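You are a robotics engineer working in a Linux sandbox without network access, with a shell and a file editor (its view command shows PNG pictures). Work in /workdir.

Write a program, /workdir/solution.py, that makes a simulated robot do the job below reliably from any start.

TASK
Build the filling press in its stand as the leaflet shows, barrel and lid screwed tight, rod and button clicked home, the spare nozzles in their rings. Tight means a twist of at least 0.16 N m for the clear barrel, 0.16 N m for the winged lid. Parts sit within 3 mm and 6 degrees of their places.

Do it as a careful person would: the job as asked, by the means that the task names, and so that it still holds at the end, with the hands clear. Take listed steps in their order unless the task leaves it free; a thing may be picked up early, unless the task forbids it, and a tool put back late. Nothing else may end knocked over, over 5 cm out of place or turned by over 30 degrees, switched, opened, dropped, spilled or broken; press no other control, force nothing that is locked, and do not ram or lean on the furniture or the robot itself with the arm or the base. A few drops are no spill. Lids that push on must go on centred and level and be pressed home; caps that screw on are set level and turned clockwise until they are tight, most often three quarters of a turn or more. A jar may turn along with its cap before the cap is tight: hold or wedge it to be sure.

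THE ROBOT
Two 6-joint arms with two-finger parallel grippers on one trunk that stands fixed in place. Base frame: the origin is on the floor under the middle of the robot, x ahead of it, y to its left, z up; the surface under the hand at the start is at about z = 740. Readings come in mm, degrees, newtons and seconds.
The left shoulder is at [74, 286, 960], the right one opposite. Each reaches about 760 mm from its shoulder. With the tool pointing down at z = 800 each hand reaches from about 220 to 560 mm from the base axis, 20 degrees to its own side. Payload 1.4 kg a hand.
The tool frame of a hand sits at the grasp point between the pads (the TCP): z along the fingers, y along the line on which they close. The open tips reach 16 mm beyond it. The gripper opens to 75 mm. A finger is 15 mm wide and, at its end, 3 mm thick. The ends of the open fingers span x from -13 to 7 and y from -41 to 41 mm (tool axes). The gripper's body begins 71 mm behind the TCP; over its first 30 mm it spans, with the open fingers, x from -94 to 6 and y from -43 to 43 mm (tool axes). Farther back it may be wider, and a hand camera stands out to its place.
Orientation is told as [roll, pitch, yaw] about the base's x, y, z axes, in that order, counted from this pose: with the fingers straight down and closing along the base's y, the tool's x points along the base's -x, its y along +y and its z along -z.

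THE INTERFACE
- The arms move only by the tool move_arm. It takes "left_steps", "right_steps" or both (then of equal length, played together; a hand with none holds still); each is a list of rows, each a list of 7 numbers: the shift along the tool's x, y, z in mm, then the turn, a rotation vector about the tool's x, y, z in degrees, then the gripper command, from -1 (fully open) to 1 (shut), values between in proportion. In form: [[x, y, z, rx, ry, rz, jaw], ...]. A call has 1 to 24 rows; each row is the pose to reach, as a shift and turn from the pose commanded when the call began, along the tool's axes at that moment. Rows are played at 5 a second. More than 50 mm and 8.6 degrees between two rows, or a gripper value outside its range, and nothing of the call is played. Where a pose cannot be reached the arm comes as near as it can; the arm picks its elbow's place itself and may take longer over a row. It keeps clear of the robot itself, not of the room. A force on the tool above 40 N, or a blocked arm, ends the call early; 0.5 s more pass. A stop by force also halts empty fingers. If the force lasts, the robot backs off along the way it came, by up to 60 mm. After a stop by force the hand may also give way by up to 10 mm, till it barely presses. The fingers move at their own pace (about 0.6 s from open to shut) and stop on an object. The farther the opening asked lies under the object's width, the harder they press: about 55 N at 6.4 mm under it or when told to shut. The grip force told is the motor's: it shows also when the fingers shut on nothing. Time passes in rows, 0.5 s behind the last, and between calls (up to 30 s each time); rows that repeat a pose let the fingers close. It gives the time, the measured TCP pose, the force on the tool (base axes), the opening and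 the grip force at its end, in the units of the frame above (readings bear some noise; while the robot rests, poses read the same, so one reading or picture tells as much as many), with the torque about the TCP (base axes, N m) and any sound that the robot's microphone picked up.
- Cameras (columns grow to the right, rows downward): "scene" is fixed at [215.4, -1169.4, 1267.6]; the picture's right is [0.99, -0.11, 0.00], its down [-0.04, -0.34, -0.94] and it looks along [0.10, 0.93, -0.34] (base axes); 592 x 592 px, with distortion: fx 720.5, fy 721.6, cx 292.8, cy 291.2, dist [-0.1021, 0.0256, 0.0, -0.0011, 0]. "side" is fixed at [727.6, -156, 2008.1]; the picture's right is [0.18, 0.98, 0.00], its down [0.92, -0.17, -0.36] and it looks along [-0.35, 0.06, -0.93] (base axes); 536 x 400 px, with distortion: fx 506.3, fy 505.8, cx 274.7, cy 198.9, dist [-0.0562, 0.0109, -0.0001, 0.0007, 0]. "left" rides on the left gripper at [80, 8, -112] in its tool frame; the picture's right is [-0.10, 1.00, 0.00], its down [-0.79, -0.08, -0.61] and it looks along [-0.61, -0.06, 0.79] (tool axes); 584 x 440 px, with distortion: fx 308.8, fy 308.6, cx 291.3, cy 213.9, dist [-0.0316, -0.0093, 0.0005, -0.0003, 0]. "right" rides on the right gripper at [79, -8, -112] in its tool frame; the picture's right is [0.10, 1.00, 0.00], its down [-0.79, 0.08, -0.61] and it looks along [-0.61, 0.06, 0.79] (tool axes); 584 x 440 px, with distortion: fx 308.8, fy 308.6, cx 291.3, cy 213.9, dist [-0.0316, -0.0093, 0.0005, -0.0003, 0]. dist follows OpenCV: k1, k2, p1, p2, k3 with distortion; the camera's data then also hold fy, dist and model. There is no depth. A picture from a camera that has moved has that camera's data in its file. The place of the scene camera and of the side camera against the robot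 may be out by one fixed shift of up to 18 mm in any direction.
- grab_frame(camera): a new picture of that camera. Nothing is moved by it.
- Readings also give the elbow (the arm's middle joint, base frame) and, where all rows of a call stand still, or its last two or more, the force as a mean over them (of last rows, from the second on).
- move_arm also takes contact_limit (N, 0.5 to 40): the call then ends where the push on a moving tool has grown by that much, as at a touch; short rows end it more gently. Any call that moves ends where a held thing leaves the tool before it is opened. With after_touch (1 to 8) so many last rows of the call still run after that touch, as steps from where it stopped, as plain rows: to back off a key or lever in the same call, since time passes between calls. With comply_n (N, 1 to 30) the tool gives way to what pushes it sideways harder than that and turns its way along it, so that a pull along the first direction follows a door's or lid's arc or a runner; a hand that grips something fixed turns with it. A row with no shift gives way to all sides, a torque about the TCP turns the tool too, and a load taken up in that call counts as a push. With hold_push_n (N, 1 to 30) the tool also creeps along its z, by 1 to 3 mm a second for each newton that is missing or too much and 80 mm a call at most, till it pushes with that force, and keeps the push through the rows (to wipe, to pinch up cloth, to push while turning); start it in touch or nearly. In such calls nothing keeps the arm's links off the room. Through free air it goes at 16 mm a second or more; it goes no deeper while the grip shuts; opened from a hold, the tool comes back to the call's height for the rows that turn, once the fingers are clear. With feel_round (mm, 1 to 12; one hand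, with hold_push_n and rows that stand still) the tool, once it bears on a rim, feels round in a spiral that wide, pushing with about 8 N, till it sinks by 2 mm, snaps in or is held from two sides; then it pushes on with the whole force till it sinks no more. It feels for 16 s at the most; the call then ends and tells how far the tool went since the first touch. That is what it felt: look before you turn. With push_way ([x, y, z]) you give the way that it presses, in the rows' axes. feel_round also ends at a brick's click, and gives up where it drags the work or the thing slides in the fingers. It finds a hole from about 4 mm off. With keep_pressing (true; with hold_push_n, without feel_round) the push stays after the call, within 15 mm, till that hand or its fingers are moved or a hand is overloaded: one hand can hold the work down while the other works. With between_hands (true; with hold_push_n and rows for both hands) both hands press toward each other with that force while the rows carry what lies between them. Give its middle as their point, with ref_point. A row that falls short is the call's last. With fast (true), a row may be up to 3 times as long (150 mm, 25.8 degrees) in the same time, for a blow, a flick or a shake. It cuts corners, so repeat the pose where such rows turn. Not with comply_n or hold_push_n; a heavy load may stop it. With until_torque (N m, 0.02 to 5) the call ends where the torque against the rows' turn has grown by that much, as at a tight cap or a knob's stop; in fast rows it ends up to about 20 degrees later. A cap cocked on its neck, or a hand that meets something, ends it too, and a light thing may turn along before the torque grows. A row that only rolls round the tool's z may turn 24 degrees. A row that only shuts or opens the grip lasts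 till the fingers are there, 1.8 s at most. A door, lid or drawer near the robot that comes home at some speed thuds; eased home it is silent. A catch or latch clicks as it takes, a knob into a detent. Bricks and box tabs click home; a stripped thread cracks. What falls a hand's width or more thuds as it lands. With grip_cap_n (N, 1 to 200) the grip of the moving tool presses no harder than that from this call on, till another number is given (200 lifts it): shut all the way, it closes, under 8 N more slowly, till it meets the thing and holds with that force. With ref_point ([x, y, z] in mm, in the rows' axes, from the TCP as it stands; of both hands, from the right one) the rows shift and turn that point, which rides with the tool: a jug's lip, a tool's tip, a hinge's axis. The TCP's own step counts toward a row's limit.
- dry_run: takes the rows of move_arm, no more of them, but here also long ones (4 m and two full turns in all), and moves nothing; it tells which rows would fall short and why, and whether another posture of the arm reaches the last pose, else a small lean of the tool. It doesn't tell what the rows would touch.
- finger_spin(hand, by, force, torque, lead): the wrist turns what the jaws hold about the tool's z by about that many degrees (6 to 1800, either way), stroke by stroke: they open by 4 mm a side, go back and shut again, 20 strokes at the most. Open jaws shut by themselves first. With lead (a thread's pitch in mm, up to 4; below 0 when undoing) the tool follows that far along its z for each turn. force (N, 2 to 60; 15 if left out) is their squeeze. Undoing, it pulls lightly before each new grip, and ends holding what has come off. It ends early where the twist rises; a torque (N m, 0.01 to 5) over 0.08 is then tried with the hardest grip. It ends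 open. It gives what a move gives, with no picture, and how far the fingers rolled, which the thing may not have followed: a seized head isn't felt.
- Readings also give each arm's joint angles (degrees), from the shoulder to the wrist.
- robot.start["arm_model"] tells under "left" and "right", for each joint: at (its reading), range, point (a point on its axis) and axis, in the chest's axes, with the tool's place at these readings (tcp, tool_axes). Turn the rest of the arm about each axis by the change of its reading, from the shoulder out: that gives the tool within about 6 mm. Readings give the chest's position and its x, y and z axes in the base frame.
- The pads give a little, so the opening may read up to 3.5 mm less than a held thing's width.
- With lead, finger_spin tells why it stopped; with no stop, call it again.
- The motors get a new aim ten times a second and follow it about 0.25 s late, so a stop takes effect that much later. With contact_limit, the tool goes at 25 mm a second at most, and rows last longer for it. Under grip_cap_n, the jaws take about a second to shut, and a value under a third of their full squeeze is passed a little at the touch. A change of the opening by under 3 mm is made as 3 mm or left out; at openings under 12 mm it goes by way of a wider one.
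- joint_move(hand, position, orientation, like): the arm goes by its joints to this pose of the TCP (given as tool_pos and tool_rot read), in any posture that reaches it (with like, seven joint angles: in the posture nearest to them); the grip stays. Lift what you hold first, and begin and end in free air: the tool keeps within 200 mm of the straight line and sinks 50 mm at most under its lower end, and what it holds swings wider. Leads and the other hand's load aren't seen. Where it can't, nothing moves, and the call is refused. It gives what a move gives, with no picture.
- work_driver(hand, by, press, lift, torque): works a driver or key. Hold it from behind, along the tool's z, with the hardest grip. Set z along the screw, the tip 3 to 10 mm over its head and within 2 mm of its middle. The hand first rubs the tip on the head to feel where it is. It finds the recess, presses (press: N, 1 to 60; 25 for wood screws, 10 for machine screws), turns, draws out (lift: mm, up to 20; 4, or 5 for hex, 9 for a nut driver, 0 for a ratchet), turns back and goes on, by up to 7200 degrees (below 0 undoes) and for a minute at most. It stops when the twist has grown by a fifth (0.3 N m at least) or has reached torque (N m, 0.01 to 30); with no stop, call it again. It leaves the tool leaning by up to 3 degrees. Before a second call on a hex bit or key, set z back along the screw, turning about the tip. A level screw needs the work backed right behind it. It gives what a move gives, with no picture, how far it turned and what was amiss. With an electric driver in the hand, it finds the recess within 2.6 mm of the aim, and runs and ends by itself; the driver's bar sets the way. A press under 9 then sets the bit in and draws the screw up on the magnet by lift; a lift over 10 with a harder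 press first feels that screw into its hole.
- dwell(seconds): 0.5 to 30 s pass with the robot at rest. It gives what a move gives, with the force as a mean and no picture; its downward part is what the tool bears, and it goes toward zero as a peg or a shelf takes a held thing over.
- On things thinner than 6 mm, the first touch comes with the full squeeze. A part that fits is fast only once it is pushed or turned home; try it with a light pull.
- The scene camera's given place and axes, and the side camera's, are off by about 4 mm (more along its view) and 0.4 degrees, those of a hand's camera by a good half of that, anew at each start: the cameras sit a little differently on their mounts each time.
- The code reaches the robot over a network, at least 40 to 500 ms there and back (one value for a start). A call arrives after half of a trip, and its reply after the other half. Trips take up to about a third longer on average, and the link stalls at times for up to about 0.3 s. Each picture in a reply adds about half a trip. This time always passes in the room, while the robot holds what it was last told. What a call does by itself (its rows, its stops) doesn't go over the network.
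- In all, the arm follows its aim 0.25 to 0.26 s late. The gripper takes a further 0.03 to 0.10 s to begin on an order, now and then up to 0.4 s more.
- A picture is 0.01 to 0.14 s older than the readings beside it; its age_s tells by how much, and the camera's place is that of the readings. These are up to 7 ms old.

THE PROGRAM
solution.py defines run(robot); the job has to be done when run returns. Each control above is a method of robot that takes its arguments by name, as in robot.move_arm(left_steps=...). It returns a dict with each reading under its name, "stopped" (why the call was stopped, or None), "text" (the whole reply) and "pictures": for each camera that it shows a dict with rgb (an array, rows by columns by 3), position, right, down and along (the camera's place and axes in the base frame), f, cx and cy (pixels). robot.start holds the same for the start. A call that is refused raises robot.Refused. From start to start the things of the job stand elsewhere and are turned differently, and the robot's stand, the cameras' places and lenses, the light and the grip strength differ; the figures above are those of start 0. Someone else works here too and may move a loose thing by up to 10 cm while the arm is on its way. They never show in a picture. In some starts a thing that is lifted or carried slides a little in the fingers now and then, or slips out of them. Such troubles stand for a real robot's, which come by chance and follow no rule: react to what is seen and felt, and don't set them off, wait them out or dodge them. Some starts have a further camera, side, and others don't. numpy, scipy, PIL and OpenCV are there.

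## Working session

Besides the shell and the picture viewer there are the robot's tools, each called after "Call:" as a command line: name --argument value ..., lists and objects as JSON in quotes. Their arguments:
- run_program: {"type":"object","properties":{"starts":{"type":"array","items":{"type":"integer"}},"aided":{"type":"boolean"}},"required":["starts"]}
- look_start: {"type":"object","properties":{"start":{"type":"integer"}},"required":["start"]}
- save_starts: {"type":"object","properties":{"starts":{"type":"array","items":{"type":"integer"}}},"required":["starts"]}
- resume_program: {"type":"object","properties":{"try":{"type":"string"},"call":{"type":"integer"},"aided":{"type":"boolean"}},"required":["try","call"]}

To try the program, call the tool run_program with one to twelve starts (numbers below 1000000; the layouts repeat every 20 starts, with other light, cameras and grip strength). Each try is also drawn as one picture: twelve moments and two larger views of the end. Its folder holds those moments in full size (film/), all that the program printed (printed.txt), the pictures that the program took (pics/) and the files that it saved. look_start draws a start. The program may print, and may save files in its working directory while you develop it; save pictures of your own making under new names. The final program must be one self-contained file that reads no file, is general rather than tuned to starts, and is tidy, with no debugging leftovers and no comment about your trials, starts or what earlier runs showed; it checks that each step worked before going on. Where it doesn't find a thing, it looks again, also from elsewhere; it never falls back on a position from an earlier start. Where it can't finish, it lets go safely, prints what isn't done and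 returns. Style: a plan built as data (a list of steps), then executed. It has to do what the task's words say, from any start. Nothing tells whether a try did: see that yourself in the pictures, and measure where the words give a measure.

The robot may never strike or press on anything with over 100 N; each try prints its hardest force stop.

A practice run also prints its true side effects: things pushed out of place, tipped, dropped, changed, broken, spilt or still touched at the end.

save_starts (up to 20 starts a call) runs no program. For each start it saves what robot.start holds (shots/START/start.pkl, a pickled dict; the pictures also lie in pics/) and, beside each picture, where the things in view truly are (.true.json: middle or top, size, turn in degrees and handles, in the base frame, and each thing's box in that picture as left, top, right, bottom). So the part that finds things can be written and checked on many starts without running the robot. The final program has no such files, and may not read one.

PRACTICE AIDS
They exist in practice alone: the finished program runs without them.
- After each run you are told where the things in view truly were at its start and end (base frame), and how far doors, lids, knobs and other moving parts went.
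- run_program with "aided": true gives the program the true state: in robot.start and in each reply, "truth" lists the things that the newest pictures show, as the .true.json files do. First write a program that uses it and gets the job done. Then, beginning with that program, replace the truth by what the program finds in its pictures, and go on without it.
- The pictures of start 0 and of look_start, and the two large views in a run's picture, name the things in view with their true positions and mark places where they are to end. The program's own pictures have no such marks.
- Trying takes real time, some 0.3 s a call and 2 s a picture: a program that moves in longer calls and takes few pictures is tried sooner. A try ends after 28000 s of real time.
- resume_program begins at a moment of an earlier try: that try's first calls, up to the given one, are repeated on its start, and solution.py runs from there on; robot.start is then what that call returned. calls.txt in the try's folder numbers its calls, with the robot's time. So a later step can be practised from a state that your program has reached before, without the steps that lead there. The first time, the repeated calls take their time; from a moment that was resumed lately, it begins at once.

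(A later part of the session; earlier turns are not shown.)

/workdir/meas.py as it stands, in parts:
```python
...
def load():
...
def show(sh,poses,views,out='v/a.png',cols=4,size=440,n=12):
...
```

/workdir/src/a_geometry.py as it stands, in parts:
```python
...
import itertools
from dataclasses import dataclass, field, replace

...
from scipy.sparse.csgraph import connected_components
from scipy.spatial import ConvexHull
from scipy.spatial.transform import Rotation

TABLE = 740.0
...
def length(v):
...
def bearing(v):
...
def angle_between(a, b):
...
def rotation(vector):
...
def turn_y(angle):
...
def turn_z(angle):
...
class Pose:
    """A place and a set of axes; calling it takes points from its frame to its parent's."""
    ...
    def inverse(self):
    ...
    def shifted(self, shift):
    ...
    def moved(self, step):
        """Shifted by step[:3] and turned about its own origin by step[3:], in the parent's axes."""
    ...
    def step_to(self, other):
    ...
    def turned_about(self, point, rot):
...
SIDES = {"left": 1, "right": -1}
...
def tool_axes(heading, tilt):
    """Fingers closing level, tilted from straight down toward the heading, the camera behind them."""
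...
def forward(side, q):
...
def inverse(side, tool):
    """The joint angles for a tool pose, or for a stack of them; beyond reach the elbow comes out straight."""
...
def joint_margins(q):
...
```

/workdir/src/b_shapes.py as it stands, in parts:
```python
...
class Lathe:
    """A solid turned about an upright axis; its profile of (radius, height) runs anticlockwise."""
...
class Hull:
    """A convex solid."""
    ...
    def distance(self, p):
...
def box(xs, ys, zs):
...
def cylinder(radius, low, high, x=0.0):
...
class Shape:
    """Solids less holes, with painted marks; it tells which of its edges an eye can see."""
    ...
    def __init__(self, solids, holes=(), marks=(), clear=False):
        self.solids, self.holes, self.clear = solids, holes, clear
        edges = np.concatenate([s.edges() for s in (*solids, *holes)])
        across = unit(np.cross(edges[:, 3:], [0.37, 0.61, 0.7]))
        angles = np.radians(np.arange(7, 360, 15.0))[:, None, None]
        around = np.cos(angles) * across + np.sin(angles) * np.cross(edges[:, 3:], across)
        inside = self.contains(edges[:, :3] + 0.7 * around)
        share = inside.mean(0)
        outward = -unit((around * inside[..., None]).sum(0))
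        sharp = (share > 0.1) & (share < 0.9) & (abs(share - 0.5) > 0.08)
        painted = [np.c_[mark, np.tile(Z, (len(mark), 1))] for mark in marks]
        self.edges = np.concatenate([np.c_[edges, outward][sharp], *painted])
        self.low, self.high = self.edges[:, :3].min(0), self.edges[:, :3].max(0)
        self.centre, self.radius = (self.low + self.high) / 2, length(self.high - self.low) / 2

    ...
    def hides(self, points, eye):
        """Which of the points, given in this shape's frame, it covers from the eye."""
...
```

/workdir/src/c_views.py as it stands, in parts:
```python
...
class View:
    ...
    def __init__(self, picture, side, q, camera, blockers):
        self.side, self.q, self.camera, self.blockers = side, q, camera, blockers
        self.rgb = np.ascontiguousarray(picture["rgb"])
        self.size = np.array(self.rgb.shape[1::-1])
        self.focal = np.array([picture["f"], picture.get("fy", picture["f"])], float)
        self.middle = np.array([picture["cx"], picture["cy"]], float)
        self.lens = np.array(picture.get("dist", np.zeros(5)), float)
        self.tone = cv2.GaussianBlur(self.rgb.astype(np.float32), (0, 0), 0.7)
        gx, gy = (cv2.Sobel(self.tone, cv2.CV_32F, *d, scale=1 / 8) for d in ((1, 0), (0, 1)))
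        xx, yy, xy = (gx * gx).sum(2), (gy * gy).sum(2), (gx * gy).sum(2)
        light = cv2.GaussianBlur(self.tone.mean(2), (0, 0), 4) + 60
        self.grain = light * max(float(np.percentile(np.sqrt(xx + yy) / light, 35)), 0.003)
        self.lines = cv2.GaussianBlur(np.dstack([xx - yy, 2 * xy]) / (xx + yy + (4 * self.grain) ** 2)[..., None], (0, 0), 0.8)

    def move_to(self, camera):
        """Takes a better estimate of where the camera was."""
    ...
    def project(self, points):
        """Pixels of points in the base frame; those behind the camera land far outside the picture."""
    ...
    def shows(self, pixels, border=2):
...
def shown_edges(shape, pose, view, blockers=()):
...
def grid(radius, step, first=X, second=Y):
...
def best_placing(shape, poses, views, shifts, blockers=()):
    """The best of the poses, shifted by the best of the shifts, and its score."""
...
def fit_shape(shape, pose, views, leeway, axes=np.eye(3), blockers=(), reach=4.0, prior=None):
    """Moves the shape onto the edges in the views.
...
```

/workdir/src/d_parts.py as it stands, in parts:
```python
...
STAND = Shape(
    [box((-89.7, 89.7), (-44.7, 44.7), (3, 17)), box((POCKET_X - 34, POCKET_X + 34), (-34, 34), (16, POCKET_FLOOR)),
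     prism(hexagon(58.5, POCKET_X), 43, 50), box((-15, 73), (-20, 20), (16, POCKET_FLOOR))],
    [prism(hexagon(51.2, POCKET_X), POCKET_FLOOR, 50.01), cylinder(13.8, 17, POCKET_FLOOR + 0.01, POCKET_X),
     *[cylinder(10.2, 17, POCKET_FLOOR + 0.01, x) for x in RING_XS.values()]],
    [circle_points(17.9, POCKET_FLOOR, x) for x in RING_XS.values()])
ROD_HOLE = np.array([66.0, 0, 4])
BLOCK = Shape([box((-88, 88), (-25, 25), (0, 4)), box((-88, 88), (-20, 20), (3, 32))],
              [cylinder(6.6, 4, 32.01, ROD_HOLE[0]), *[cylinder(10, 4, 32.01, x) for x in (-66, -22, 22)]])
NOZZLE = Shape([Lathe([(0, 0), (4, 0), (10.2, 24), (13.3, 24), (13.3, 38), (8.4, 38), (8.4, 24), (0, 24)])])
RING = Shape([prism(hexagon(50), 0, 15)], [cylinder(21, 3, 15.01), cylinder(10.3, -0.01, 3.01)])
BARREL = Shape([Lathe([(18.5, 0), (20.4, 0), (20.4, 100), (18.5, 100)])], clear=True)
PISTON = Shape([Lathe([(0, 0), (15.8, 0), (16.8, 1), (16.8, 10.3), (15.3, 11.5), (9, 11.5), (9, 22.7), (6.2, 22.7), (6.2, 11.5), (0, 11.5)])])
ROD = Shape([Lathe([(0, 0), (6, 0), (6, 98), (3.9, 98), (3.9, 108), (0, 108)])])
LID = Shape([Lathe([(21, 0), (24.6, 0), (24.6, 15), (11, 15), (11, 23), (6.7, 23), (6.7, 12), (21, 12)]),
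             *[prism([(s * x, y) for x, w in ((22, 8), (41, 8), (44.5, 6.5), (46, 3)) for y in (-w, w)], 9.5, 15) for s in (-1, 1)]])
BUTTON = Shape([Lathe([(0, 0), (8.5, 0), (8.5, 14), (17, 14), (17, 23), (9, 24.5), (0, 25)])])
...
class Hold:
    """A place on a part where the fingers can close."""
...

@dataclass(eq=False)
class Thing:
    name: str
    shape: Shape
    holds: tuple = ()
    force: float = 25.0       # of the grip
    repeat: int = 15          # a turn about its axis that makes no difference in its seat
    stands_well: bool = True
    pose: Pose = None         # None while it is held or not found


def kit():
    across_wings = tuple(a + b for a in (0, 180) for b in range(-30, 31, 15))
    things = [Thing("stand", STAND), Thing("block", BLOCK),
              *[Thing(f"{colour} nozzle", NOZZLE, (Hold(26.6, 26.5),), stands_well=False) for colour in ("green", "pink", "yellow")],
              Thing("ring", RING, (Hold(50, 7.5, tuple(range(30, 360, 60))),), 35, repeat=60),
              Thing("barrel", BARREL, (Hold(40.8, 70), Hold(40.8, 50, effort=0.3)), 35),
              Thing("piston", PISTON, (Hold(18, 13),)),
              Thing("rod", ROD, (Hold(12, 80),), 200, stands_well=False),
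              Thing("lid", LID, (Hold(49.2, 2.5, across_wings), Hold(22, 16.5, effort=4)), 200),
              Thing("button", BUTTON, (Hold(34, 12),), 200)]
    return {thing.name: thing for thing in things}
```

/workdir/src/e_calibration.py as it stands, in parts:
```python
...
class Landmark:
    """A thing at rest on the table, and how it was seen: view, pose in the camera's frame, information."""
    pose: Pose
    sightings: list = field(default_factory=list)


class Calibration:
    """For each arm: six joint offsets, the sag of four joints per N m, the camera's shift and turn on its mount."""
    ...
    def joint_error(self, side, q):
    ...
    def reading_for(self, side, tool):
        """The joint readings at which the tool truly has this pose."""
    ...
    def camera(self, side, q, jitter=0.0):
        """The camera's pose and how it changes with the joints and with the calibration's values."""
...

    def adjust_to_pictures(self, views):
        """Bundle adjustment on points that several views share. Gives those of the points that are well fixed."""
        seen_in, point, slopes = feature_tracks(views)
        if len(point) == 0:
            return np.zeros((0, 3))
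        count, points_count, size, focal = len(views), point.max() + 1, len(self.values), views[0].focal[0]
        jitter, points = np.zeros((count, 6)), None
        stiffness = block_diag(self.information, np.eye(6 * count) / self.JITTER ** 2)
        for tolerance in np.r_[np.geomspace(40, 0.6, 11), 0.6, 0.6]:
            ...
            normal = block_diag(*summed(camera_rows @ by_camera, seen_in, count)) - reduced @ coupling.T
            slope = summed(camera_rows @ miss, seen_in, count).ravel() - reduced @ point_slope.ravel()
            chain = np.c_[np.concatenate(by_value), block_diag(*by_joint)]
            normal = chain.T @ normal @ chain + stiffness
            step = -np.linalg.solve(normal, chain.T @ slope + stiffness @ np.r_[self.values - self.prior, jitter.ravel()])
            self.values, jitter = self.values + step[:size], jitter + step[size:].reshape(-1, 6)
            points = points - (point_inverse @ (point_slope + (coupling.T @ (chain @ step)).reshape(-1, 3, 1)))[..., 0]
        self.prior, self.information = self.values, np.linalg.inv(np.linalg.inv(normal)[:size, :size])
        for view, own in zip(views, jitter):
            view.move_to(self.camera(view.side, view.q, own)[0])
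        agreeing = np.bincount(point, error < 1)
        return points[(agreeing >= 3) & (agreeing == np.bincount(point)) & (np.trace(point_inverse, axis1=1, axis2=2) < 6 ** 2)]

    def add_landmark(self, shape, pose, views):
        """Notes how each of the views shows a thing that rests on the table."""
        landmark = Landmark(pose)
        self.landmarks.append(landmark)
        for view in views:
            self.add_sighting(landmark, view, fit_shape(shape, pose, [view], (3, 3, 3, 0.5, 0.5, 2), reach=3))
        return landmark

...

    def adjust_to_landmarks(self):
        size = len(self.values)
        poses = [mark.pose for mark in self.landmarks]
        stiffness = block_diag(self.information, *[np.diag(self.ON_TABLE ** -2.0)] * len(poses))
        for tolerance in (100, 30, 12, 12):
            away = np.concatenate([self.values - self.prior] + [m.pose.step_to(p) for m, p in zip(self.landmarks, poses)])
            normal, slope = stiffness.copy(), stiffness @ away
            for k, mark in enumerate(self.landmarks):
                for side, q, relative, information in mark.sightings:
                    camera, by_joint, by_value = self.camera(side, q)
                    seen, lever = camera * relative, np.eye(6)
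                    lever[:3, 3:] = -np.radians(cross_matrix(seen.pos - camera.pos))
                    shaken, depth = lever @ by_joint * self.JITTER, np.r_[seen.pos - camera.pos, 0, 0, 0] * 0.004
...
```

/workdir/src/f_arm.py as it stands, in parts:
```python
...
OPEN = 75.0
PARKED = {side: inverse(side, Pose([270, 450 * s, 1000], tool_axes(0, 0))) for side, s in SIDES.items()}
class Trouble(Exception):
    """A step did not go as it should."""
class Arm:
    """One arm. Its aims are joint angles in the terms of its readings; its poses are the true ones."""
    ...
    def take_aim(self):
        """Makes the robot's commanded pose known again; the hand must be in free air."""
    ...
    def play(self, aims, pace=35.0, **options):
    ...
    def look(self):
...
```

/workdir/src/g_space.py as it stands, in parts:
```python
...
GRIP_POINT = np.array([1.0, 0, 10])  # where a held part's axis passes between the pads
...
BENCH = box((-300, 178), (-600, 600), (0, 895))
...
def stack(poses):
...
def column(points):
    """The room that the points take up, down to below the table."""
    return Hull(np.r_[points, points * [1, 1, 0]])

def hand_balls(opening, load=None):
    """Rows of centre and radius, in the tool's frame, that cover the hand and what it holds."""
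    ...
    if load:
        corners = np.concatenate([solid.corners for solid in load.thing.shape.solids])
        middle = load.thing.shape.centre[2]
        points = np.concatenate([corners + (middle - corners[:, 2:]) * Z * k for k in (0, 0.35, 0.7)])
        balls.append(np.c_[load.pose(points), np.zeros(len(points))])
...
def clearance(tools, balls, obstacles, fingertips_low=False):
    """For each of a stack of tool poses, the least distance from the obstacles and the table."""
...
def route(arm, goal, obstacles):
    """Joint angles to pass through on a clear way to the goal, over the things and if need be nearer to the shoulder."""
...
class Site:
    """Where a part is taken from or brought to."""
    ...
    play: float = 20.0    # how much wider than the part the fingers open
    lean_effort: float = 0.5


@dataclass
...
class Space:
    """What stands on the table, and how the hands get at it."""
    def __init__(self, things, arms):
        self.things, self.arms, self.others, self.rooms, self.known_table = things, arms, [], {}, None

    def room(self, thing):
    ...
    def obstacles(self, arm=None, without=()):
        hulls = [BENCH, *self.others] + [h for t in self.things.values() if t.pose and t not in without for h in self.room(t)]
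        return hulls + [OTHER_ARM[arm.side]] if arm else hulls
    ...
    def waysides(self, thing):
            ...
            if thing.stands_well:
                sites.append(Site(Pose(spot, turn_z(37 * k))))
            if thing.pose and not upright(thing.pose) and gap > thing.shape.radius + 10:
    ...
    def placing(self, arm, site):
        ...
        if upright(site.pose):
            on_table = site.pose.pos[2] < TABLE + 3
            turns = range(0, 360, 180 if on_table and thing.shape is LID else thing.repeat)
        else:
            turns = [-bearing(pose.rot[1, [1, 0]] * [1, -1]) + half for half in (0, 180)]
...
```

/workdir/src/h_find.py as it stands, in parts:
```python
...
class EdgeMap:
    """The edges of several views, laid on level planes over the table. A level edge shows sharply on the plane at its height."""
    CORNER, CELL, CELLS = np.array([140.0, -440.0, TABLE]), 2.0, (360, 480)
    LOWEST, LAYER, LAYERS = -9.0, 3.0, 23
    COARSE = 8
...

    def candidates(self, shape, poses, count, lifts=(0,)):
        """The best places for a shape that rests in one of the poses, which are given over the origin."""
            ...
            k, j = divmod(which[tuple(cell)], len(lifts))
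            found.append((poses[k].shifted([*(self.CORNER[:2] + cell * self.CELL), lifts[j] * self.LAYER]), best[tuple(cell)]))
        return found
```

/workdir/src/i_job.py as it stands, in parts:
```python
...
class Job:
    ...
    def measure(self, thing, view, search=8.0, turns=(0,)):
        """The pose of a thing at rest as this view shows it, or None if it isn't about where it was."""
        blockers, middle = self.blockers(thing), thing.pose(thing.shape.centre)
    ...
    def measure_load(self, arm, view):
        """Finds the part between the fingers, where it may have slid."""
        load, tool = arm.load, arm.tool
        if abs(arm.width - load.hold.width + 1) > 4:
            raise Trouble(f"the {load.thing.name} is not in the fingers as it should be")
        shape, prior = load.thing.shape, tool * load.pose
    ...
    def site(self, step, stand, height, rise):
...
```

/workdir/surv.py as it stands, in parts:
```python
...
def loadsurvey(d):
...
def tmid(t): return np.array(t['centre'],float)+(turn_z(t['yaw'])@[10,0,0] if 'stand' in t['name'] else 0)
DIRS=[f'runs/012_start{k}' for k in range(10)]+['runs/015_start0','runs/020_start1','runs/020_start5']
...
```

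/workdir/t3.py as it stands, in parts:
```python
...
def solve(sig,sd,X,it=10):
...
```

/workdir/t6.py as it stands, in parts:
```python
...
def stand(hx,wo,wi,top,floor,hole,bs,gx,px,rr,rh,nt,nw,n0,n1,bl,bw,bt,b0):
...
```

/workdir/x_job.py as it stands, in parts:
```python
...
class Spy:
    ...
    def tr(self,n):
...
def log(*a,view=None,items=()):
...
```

```bash
cd /workdir && cp -r src bak/src1 && python3 - <<'EOF'
import re
p='src/d_parts.py'; s=open(p).read()
s=s.replace("BARREL = Shape([Lathe([(18.5, 0), (20.4, 0), (20.4, 100), (18.5, 100)])], clear=True)","BARREL = Shape([cylinder(20, 0, 100)], clear=True)")
i=s.index("@dataclass(eq=False)\nclass Thing")
s=s[:i]+'''@dataclass(eq=False)
class Thing:
    name: str
    shape: Shape
    colour: tuple             # its shares of red, green and blue
    leans: tuple = (0,)       # the leans of its axis at which it can rest on the table, the usual one first
    period: int = 0           # the least turn about its axis after which it looks the same; 0 if it is round
    holds: tuple = ()
    force: float = 25.0       # of the grip
    stands_well: bool = True
    pose: Pose = None         # None while it is held or not found


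def kit():
    wood, orange, grey = (0.43, 0.36, 0.21), (0.57, 0.29, 0.14), (0.35, 0.36, 0.29)
    nozzles = {"green": (0.24, 0.52, 0.24), "pink": (0.47, 0.26, 0.27), "yellow": (0.49, 0.42, 0.09)}
    across_wings = tuple(a + b for a in (0, 180) for b in range(-30, 31, 15))
    things = [Thing("stand", STAND, wood, period=360),
              Thing("block", BLOCK, wood, period=180),
              Thing("ring", RING, orange, (0, 180), 60, (Hold(50, 7.5, tuple(range(30, 360, 60))),), 35),
              Thing("lid", LID, orange, (0, 180), 180, (Hold(49.2, 2.5, across_wings), Hold(22, 16.5, effort=4)), 200),
              Thing("button", BUTTON, orange, (0, 180, 59), 0, (Hold(34, 12),), 200),
              Thing("piston", PISTON, grey, (0, 180, 123), 0, (Hold(18, 13),)),
              Thing("barrel", BARREL, grey, (90, 0), 0, (Hold(40.8, 70), Hold(40.8, 50, effort=0.3)), 35),
              *[Thing(f"{name} nozzle", NOZZLE, colour, (0, 69, 180), 0, (Hold(26.6, 26.5),), stands_well=False)
                for name, colour in nozzles.items()],
              Thing("rod", ROD, grey, (90, 0), 0, (Hold(12, 80),), 200, stands_well=False)]
    return {thing.name: thing for thing in things}


'''
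open(p,'w').write(s)

p='src/c_views.py'; s=open(p).read()
s=s.replace("""        self.side, self.q, self.camera, self.blockers = side, q, camera, blockers
""","""        self.side, self.q, self.camera, self.blockers = side, q, camera, blockers
        self.jitter = np.zeros(6)  # what the joints were off in this picture alone
""")
open(p,'w').write(s)

p='src/e_calibration.py'; s=open(p).read()
s=s.replace("""        for view, own in zip(views, jitter):
            view.move_to(self.camera(view.side, view.q, own)[0])
""","""        for view, own in zip(views, jitter):
            view.jitter = own
        self.update(views)
""")
s=s.replace("""    def adjust_to_pictures(self, views):""","""    def update(self, views):
        for view in views:
            view.move_to(self.camera(view.side, view.q, view.jitter)[0])

    def adjust_to_pictures(self, views):""")
i=s.index("    def add_landmark"); j=s.index("    def adjust_to_landmarks")
s=s[:i]+'''    def add_landmark(self, shape, rest, seen, views):
        """Notes how each of the views shows a thing that truly has the pose rest and seems to have the pose seen."""
        fits = [fit_shape(shape, seen, [view], (3, 3, 3, 0.5, 0.5, 2), reach=3) for view in views]
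        sightings = [(view.side, view.q, view.camera.inverse * fit.pose, fit.information)
                     for view, fit in zip(views, fits) if fit.match > 0.6 and fit.count > 40]
        self.landmarks.append(Landmark(rest, sightings))
        return self.landmarks[-1]

'''+s[j:]
s=s.replace("    sightings: list = field(default_factory=list)","    sightings: list")
open(p,'w').write(s)

p='src/a_geometry.py'; s=open(p).read()
s=s.replace("from dataclasses import dataclass, field, replace","from dataclasses import dataclass, replace")
s=s.replace("from scipy.spatial import ConvexHull\n","from scipy.spatial import ConvexHull, distance_matrix\n")
open(p,'w').write(s)

p='src/b_shapes.py'; s=open(p).read()
s=s.replace("""        self.low, self.high = self.edges[:, :3].min(0)""","""        self.corners = np.concatenate([solid.corners for solid in solids])
        self.low, self.high = self.edges[:, :3].min(0)""")
open(p,'w').write(s)

p='src/g_space.py'; s=open(p).read()
s=s.replace("""        corners = np.concatenate([solid.corners for solid in load.thing.shape.solids])
        middle = load.thing.shape.centre[2]
""","""        corners, middle = load.thing.shape.corners, load.thing.shape.centre[2]
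""")
s=s.replace("""            on_table = site.pose.pos[2] < TABLE + 3
            turns = range(0, 360, 180 if on_table and thing.shape is LID else thing.repeat)
""","""            turns = range(0, 360, site.turn_step)
""")
s=s.replace("""    lean_effort: float = 0.5
""","""    lean_effort: float = 0.5
    turn_step: int = 15   # the part may come there turned by any multiple of this
""")
s=s.replace("sites.append(Site(Pose(spot, turn_z(37 * k))))","sites.append(Site(Pose(spot, turn_z(37 * k)), turn_step=thing.period or 15))")
s=s.replace("""        self.things, self.arms, self.others, self.rooms, self.known_table = things, arms, [], {}, None
""","""        self.things, self.arms, self.rooms = things, arms, {}
        self.leaflets, self.known_table, self.beyond = [], None, None

    def note_table(self):
        \"\"\"The table is known wherever a thing of the kit has stood. To the left of that, other people's things may stand.\"\"\"
        points = [t.pose(t.shape.corners) for t in self.things.values() if t.pose]
        self.known_table = column(np.concatenate(points + ([self.known_table.corners] if self.known_table else [])))
        self.beyond = box((0, 1000), (self.known_table.corners[:, 1].max() + 45, 1000), (0, TABLE + 110))
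""")
s=s.replace("hulls = [BENCH, *self.others] + ","hulls = [BENCH, self.beyond, *self.leaflets] + ")
s=s.replace('''    return Hull(np.r_[points, points * [1, 1, 0]])''','''    return Hull(np.r_[points, points * [1, 1, 0]])''')
open(p,'w').write(s)

p='src/h_find.py'; s=open(p).read()
s=s.replace("LOWEST, LAYER, LAYERS = -9.0, 3.0, 23","LOWEST, LAYER, LAYERS = -18.0, 3.0, 45")
s=s.replace("    def candidates(self, shape, poses, count, lifts=(0,)):","    def candidates(self, shape, poses, count, lifts):")
s=s.replace("""            found.append((poses[k].shifted([*(self.CORNER[:2] + cell * self.CELL), lifts[j] * self.LAYER]), best[tuple(cell)]))
""","""            found.append(poses[k].shifted([*(self.CORNER[:2] + cell * self.CELL), lifts[j] * self.LAYER]))
""")
s=s.rstrip('\n')+'''


def resting(shape, rot, point=np.zeros(3)):
    """The pose with these axes in which the shape touches the table, its middle over the point."""
    return Pose([*(point - rot @ shape.centre)[:2], TABLE - (shape.corners @ rot[2]).min()], rot)


def rest_poses(thing, lean):
    period = 360 if lean % 180 else thing.period
    count = max(1, round(period * thing.shape.radius / 280))
    return [resting(thing.shape, turn_z(yaw) @ turn_y(lean)) for yaw in np.arange(count) * period / count]


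def best_views(point, views, count=10):
    """The nearest of the views in which the hand leaves the point in sight."""
    def shown(view):
        return view.shows(view.project(point), 10) and not any(
            shape.hides(pose.inverse(point[None]), pose.inverse(view.camera.pos))[0] for shape, pose in view.blockers)
    return sorted(filter(shown, views), key=lambda view: length(view.camera.pos - point))[:count]


def has_colour(thing, pose, views, blockers=()):
    seen = []
    for view in views:
        edges = shown_edges(thing.shape, pose, view, blockers)
        if len(edges) >= 8:
            mask = np.zeros(view.rgb.shape[:2], np.uint8)
            cv2.fillConvexPoly(mask, cv2.convexHull(view.project(pose(edges[:, :3])).astype(np.int32)), 1)
            pixels = view.tone[mask > 0] + 1
            seen.append(np.median(pixels / pixels.sum(1, keepdims=True), 0))
    return bool(seen) and length(np.median(seen, 0) - thing.colour) < 0.11


def leaning_sheets(points):
    """The room behind each leaflet that the points show."""
    high, sheets = points[points[:, 2] > TABLE + 60], []
    groups = connected_components(distance_matrix(high, high) < 70)[1] if len(high) else []
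    for group in np.nonzero(np.bincount(groups) >= 20)[0]:
        x, y, z = high[groups == group].T
        rows, weight = np.c_[np.ones(len(x)), y, z], np.ones(len(x))
        for _ in range(6):
            plane = np.linalg.lstsq(rows * weight[:, None], x * weight, rcond=None)[0]
            weight = 1 / np.hypot(1, (rows @ plane - x) / 3)
        sheets.append(Hull([(plane @ [1, side, height] + depth, side, height) for depth in (-5, 250)
                            for side in (y.min() - 30, y.max() + 30) for height in (TABLE - 60, z.max() + 40)]))
    return sheets


'''
open(p,'w').write(s)
EOF
cat > t14.py <<'EOF'
from surv import *
def near(things,thing,pose): return [(t.shape,t.pose) for t in things.values() if t.pose and t is not thing and length(t.pose.pos-pose.pos)<220]
def find(things,thing,V,E,leans,lifts):
    out=[]
    for lean in leans:
        for pose in E.candidates(thing.shape,rest_poses(thing,lean),4 if thing.shape.radius>80 else 30,lifts):
            mid=pose(thing.shape.centre); bl=near(things,thing,pose)
            if any(column(p(s.corners)).distance(mid*[1,1,0]+Z*10)<3 for s,p in bl): continue
            vs=best_views(mid,V)
            if len(vs)<2 or not has_colour(thing,pose,vs,bl): continue
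            f=fit_shape(thing.shape,pose,vs,(4,4,3,.3,.3,4),blockers=bl); out.append((f.match,lean,f.pose,len(vs),f.count))
    return sorted(out,key=lambda o:-o[0])
for d in DIRS[int(sys.argv[1]):int(sys.argv[2])]:
    cal,V,T,pts=loadsurvey(d); things=kit(); t0=time.time(); marks={}; txt=[]
    for v in V:
        c=cal.camera(v.side,v.q); v.jitter=np.linalg.solve(c[1],c[0].step_to(v.camera))
    for names,lifts in ((list(things)[:4],range(-6,3)),(list(things)[4:],(-1,0,1))):
        E=EdgeMap(V)
        for n in names:
            th=things[n]; t1=time.time()
            if n=='rod':
                o=[(lambda f:(f.match,0,f.pose,0,f.count))(fit_shape(ROD,things['block'].pose*Pose(ROD_HOLE*[s,1,1]),best_views(things['block'].pose(ROD_HOLE*[s,1,15]),V),(2,2,2,1,1,1),blockers=near(things,th,things['block'].pose))) for s in (1,-1)]; o.sort(key=lambda o:-o[0])
            else: o=find(things,th,V,E,th.leans,lifts)
            if not o: txt.append(f'{n} NONE'); continue
            m,lean,p,nv,cnt=o[0]; mid=p(th.shape.centre); dist=length((mid-tmid(T[n]))[:2])
            same=[x for x in o[1:] if length((x[2](th.shape.centre)-mid)[:2])<20]; other=[x for x in o[1:] if length((x[2](th.shape.centre)-mid)[:2])>=20]
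            txt.append(f"{n[:4]} {m:.2f}@{lean} s{same[0][0] if same else 0:.2f} o{other[0][0] if other else 0:.2f} d{dist:.0f} v{nv} {time.time()-t1:.0f}s")
            if n=='rod': continue
            rest=resting(th.shape,turn_z((p.yaw+180*(lean==180)) if lean%180==0 else bearing(p.axis))@turn_y(lean),mid); th.pose=p
            marks[n]=cal.add_landmark(th.shape,rest,p,best_views(mid,V))
        cal.adjust_to_landmarks(); cal.update(V)
        for n,m in marks.items(): things[n].pose=m.pose
    print(d[-10:],round(time.time()-t0),'|'.join(txt),flush=True)
EOF
(OMP_NUM_THREADS=1 python3 t14.py 0 3 > o1.txt 2>&1 &  OMP_NUM_THREADS=1 python3 t14.py 11 13 > o2.txt 2>&1; wait); cat o1.txt o2.txt
```

```text
012_start0 46 stan 0.72@0 s0.00 o0.42 d3 v10 12s|bloc 0.68@0 s0.00 o0.52 d1 v3 3s|ring 0.88@0 s0.72 o0.42 d3 v5 2s|lid 0.64@0 s0.37 o0.00 d3 v3 4s|butt 0.84@0 s0.45 o0.63 d2 v8 2s|pist 0.79@0 s0.45 o0.60 d3 v10 5s|barr 0.68@90 s0.00 o0.55 d3 v10 3s|gree 0.84@0 s0.37 o0.00 d3 v8 1s|pink 0.93@0 s0.43 o0.44 d1 v4 2s|yell 0.83@0 s0.33 o0.43 d2 v6 1s|rod 0.90@0 s0.00 o0.25 d1 v0 0s
012_start1 50 stan 0.81@0 s0.00 o0.49 d4 v10 12s|bloc 0.89@0 s0.00 o0.69 d3 v3 2s|ring 0.92@0 s0.77 o0.40 d3 v5 2s|lid 0.80@0 s0.38 o0.00 d4 v6 5s|butt 0.95@0 s0.40 o0.67 d6 v10 2s|pist 0.82@0 s0.52 o0.60 d5 v9 6s|barr 0.72@90 s0.00 o0.50 d4 v10 3s|gree 0.92@0 s0.36 o0.00 d4 v10 2s|pink 0.84@0 s0.32 o0.51 d5 v5 2s|yell 0.89@0 s0.39 o0.49 d4 v8 2s|rod 0.87@0 s0.00 o0.13 d2 v0 0s
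012_start2 47 stan 0.79@0 s0.00 o0.46 d8 v10 14s|bloc 0.82@0 s0.00 o0.66 d5 v6 3s|ring 0.85@0 s0.66 o0.42 d8 v6 2s|lid 0.77@0 s0.40 o0.00 d9 v3 4s|butt 0.90@0 s0.64 o0.62 d9 v10 2s|pist 0.81@0 s0.38 o0.54 d7 v10 4s|barr 0.74@90 s0.00 o0.58 d8 v7 3s|gree 0.91@0 s0.41 o0.00 d6 v6 1s|pink 0.91@0 s0.39 o0.38 d7 v10 2s|yell 0.83@69 s0.37 o0.43 d6 v3 1s|rod 0.84@0 s0.00 o0.17 d7 v0 0s
020_start1 48 stan 0.82@0 s0.00 o0.34 d1 v10 12s|bloc 0.86@0 s0.00 o0.73 d3 v5 3s|ring 0.94@0 s0.73 o0.44 d2 v7 2s|lid 0.85@0 s0.38 o0.44 d2 v6 4s|butt 0.95@0 s0.61 o0.00 d4 v10 2s|pist 0.83@0 s0.77 o0.62 d4 v10 5s|barr 0.74@90 s0.00 o0.54 d2 v10 3s|gree 0.92@0 s0.37 o0.00 d3 v10 2s|pink 0.91@0 s0.40 o0.49 d4 v9 2s|yell 0.91@0 s0.38 o0.49 d3 v9 1s|rod 0.86@0 s0.00 o0.22 d2 v0 0s
020_start5 51 stan 0.79@0 s0.00 o0.00 d9 v10 11s|bloc 0.86@0 s0.00 o0.68 d11 v10 3s|ring 0.92@0 s0.75 o0.44 d10 v10 2s|lid 0.80@0 s0.35 o0.43 d8 v8 4s|butt 0.86@0 s0.67 o0.51 d12 v10 2s|pist 0.77@0 s0.47 o0.58 d8 v10 5s|barr 0.77@90 s0.00 o0.47 d9 v10 4s|gree 0.86@0 s0.35 o0.00 d11 v9 2s|pink 0.95@0 s0.49 o0.50 d14 v10 2s|yell 0.89@0 s0.39 o0.54 d14 v10 2s|rod 0.85@0 s0.00 o0.16 d11 v0 0s
```

```bash
cd /workdir && python3 - <<'EOF'
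p='src/g_space.py'; s=open(p).read()
s=s.replace("""        self.leaflets, self.known_table, self.beyond = [], None, None
""","""        self.leaflets, self.known_table = [], None
        self.beyond = box((0, 1000), (-1000, 1000), (0, TABLE + 120))
""")
open(p,'w').write(s)
EOF
cat > src/i_scene.py <<'EOF'
# ---------------------------------------------------------------- looking at the table

# Poses of the left hand for looking over the table (x, y, z, heading, tilt, roll); the right hand's are their mirror images.
SURVEY = [(310, 240, 990, 0, 0, 0), (400, 240, 980, -10, 12, 0), (470, 210, 960, -10, 30, 20), (400, 290, 950, -45, 30, 0),
          (280, 320, 980, -85, 0, 0), (280, 120, 980, -100, 10, 0), (320, 50, 970, 0, 8, 0), (420, 40, 960, -10, 20, -30),
          (470, 20, 960, -5, 40, 25), (370, 60, 1000, 25, 28, 0), (280, 140, 970, 60, 5, 0), (360, 200, 1080, -15, 45, -35)]
SURVEY_MIDDLE = 35.0


class Scene:
    """The arms, and what their cameras have shown of the things on the table."""

    def __init__(self, robot):
        self.things, self.calibration = kit(), Calibration(robot.start)
        self.arms = {side: Arm(robot, side, self.calibration) for side in SIDES}
        self.space = Space(self.things, self.arms)
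        self.stand, self.seated, self.overview = self.things["stand"], {}, []

    def park(self, arm):
        if not arm.parked:
            arm.play(route(arm, PARKED[arm.side], self.space.obstacles(arm)), pace=45)

    def travel(self, arm, tool):
        for other in self.arms.values():
            if other is not arm:
                self.park(other)
        arm.play(route(arm, arm.reading_for(tool), self.space.obstacles(arm)))

    def look_from(self, places):
        """A picture from each pair of side and tool pose that is in reach and clear of the things."""
        views = []
        for side, tool in places:
            arm = self.arms[side]
            tools = stack([tool.shifted(Z * up) for up in (0, 30, 60)])
            fine = clearance(tools, hand_balls(OPEN, arm.load), self.space.obstacles(arm)) > 30
            fine &= joint_margins(arm.reading_for(tool)).min() > 1
            if fine.any():
                arm.opening = arm.opening if arm.load else OPEN
                self.travel(arm, tool.shifted(Z * 30 * fine.argmax()))
                views.append(arm.look())
        return views

    def survey(self):
        """Photographs the table, works out where the arms truly are and finds all the things."""
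        for arm in self.arms.values():
            arm.aim = PARKED[arm.side]
            arm.take_aim()
        places = [(side, forward(side, q + self.calibration.joint_error(side, q)))
                  for side, s in SIDES.items() for x, y, z, heading, tilt, roll in SURVEY
                  for q in [inverse(side, Pose([x, SURVEY_MIDDLE + s * y, z], tool_axes(s * heading, tilt) @ turn_z(s * roll)))]]
        views = self.overview = self.look_from(places)
        log("survey", len(views), survey=views)
        points = self.calibration.adjust_to_pictures(views)
        points, marks, things = views[0].camera.inverse(points), {}, list(self.things.values())
        for group, lifts in ((things[:4], range(-6, 3)), (things[4:], (-1, 0, 1))):
            edge_map = EdgeMap(views)
            for thing in group:
                seen = self.find(thing, views, edge_map, lifts, 0.6)
                if seen and thing.shape is not ROD:
                    marks[thing] = self.calibration.add_landmark(thing.shape, thing.pose, seen, best_views(seen.pos, views))
            self.calibration.adjust_to_landmarks()
            self.calibration.update(views)
            for thing, mark in marks.items():
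                thing.pose = mark.pose
        self.space.leaflets = leaning_sheets(views[0].camera(points))
        for thing in things:
            if not thing.pose:
                self.locate(thing, np.array([400, SURVEY_MIDDLE, TABLE]))
        self.space.note_table()

    def blockers(self, thing, pose):
        near = [t for t in self.things.values() if t.pose and t is not thing and length(t.pose.pos - pose.pos) < 220]
        return [(t.shape, t.pose) for t in near]

    def find(self, thing, views, edge_map, lifts, least):
        """Notes where the thing rests, if the views show it well enough, and gives the pose that it seems to have in them."""
        block, best = self.things["block"].pose, (least, None, None)
        trials = [pose for lean in thing.leans for pose in
                  edge_map.candidates(thing.shape, rest_poses(thing, lean), 4 if thing.shape.radius > 80 else 30, lifts)]
        carried = list(self.seated) if thing is self.stand else []
        taken = [*self.space.leaflets, *[h for t in self.things.values() if t.pose and t not in (thing, *carried) for h in self.space.room(t)]]
        trials = [(p, resting(thing.shape, p.rot, p(thing.shape.centre))) for p in trials
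                  if all(hull.distance(p(thing.shape.centre) * [1, 1, 0] + Z * TABLE) > 3 for hull in taken)]
        if thing.shape is ROD and block:
            trials += [(block * Pose(ROD_HOLE * [end, 1, 1]),) * 2 for end in (1, -1)]
        for pose, rest in trials:
            near = best_views(pose(thing.shape.centre), views)
            blockers = [(t.shape, pose * self.seated[t]) for t in carried] or self.blockers(thing, pose)
            if len(near) >= 2 and has_colour(thing, pose, near, blockers):
                fit = fit_shape(thing.shape, pose, near, (4, 4, 3, 0.3, 0.3, 4), blockers=blockers)
                merit = fit.match - 0.04 * (abs(angle_between(rest.axis, Z) - thing.leans[0]) > 5)
                if merit > best[0]:
                    best = merit, fit.pose, rest
        _, seen, rest = best
        if seen:
            thing.pose = rest.moved(rest.step_to(seen) * [1, 1, 0, 0, 0, 1])
        log("  find", thing.name, round(best[0], 2), seen and (thing.pose(thing.shape.centre), round(angle_between(rest.axis, Z))), SPY.tr(thing.name))
        return seen

    def locate(self, thing, point):
        """Looks for a thing that is not where it was: first round that point, then over the whole table."""
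        for chosen, least in ((best_views(point * [1, 1, 0] + Z * TABLE, self.overview, 6), 0.7), (self.overview, 0.6)):
            views = self.look_from([(v.side, self.calibration.tool(v.side, v.q)) for v in self.overview if v in chosen])
            log("  locate", thing.name, len(views), survey=views)
            if self.find(thing, views, EdgeMap(views), (-1, 0, 1), least):
                self.space.note_table()
                return
        raise Trouble(f"the {thing.name} is nowhere to be seen")

    # ------------------------------------------------------------ measuring from close by

    def measure(self, thing, view, search=8.0, turns=(0,)):
        """The pose of a thing at rest as this view shows it, or None if it isn't about where it was."""
        blockers, middle = self.blockers(thing, thing.pose), thing.pose(thing.shape.centre)
        poses = [thing.pose.turned_about(middle, turn_z(turn)) for turn in turns]
        pose = best_placing(thing.shape, poses, [view], grid(search, 1), blockers)[0]
        fit = fit_shape(thing.shape, pose, [view], (3, 3, 0.7, 0.15, 0.15, 3), blockers=blockers, reach=3)
        log("  measure", thing.name, round(fit.match, 2), fit.count, thing.pose.step_to(fit.pose), view=view, items=[(thing.shape, fit.pose)])
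        if fit.match < 0.55:
            return None
        thing.pose = thing.pose.moved(thing.pose.step_to(fit.pose) * [1, 1, 0, 0, 0, 1])
        return fit.pose

    def measure_stand(self, view):
        pose = self.measure(self.stand, view, 4) or self.measure(self.stand, view, 12, range(-12, 13, 2))
        if not pose:
            self.locate(self.stand, self.stand.pose.pos)
        for thing, seat in self.seated.items():
            thing.pose = thing.pose and self.stand.pose * seat
        if not pose:
            raise Trouble("the stand was not seen where it had been")
        return pose

    def measure_load(self, arm, view):
        """Finds the part between the fingers, where it may have slid."""
        load, tool = arm.load, arm.tool
        if not arm.holding:
            raise Trouble(f"the {load.thing.name} is not in the fingers as it should be")
        view, shape, prior = view.without_load(), load.thing.shape, tool * load.pose
        fit = near = fit_shape(shape, prior, [view], (1.5, 1, 1.5, 0.5, 2, 1), tool.rot, reach=4)
        if fit.match < 0.7:
            poses = [prior.turned_about(tool(GRIP_POINT), rotation(tool.rot[:, 1] * a)) for a in range(-30, 31, 3)]
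            pose = best_placing(shape, poses, [view], grid(14, 1, tool.rot[:, 0], tool.axis))[0]
            wider = fit_shape(shape, pose, [view], (4, 1, 4, 1, 5, 1.5), tool.rot, reach=3)
            log("   wider", round(wider.match, 2), round(near.match, 2), load.pose.step_to(tool.inverse * wider.pose))
            fit = wider if wider.match > max(fit.match + 0.12, 0.6) else fit
        log("  in hand", round(fit.match, 2), fit.count, load.pose.step_to(tool.inverse * fit.pose), view=view, items=[(shape, fit.pose)])
        if fit.match > 0.4:
            load.pose = tool.inverse * fit.pose
        view.add_load(load, tool)


EOF
```

```text
(no output)
```

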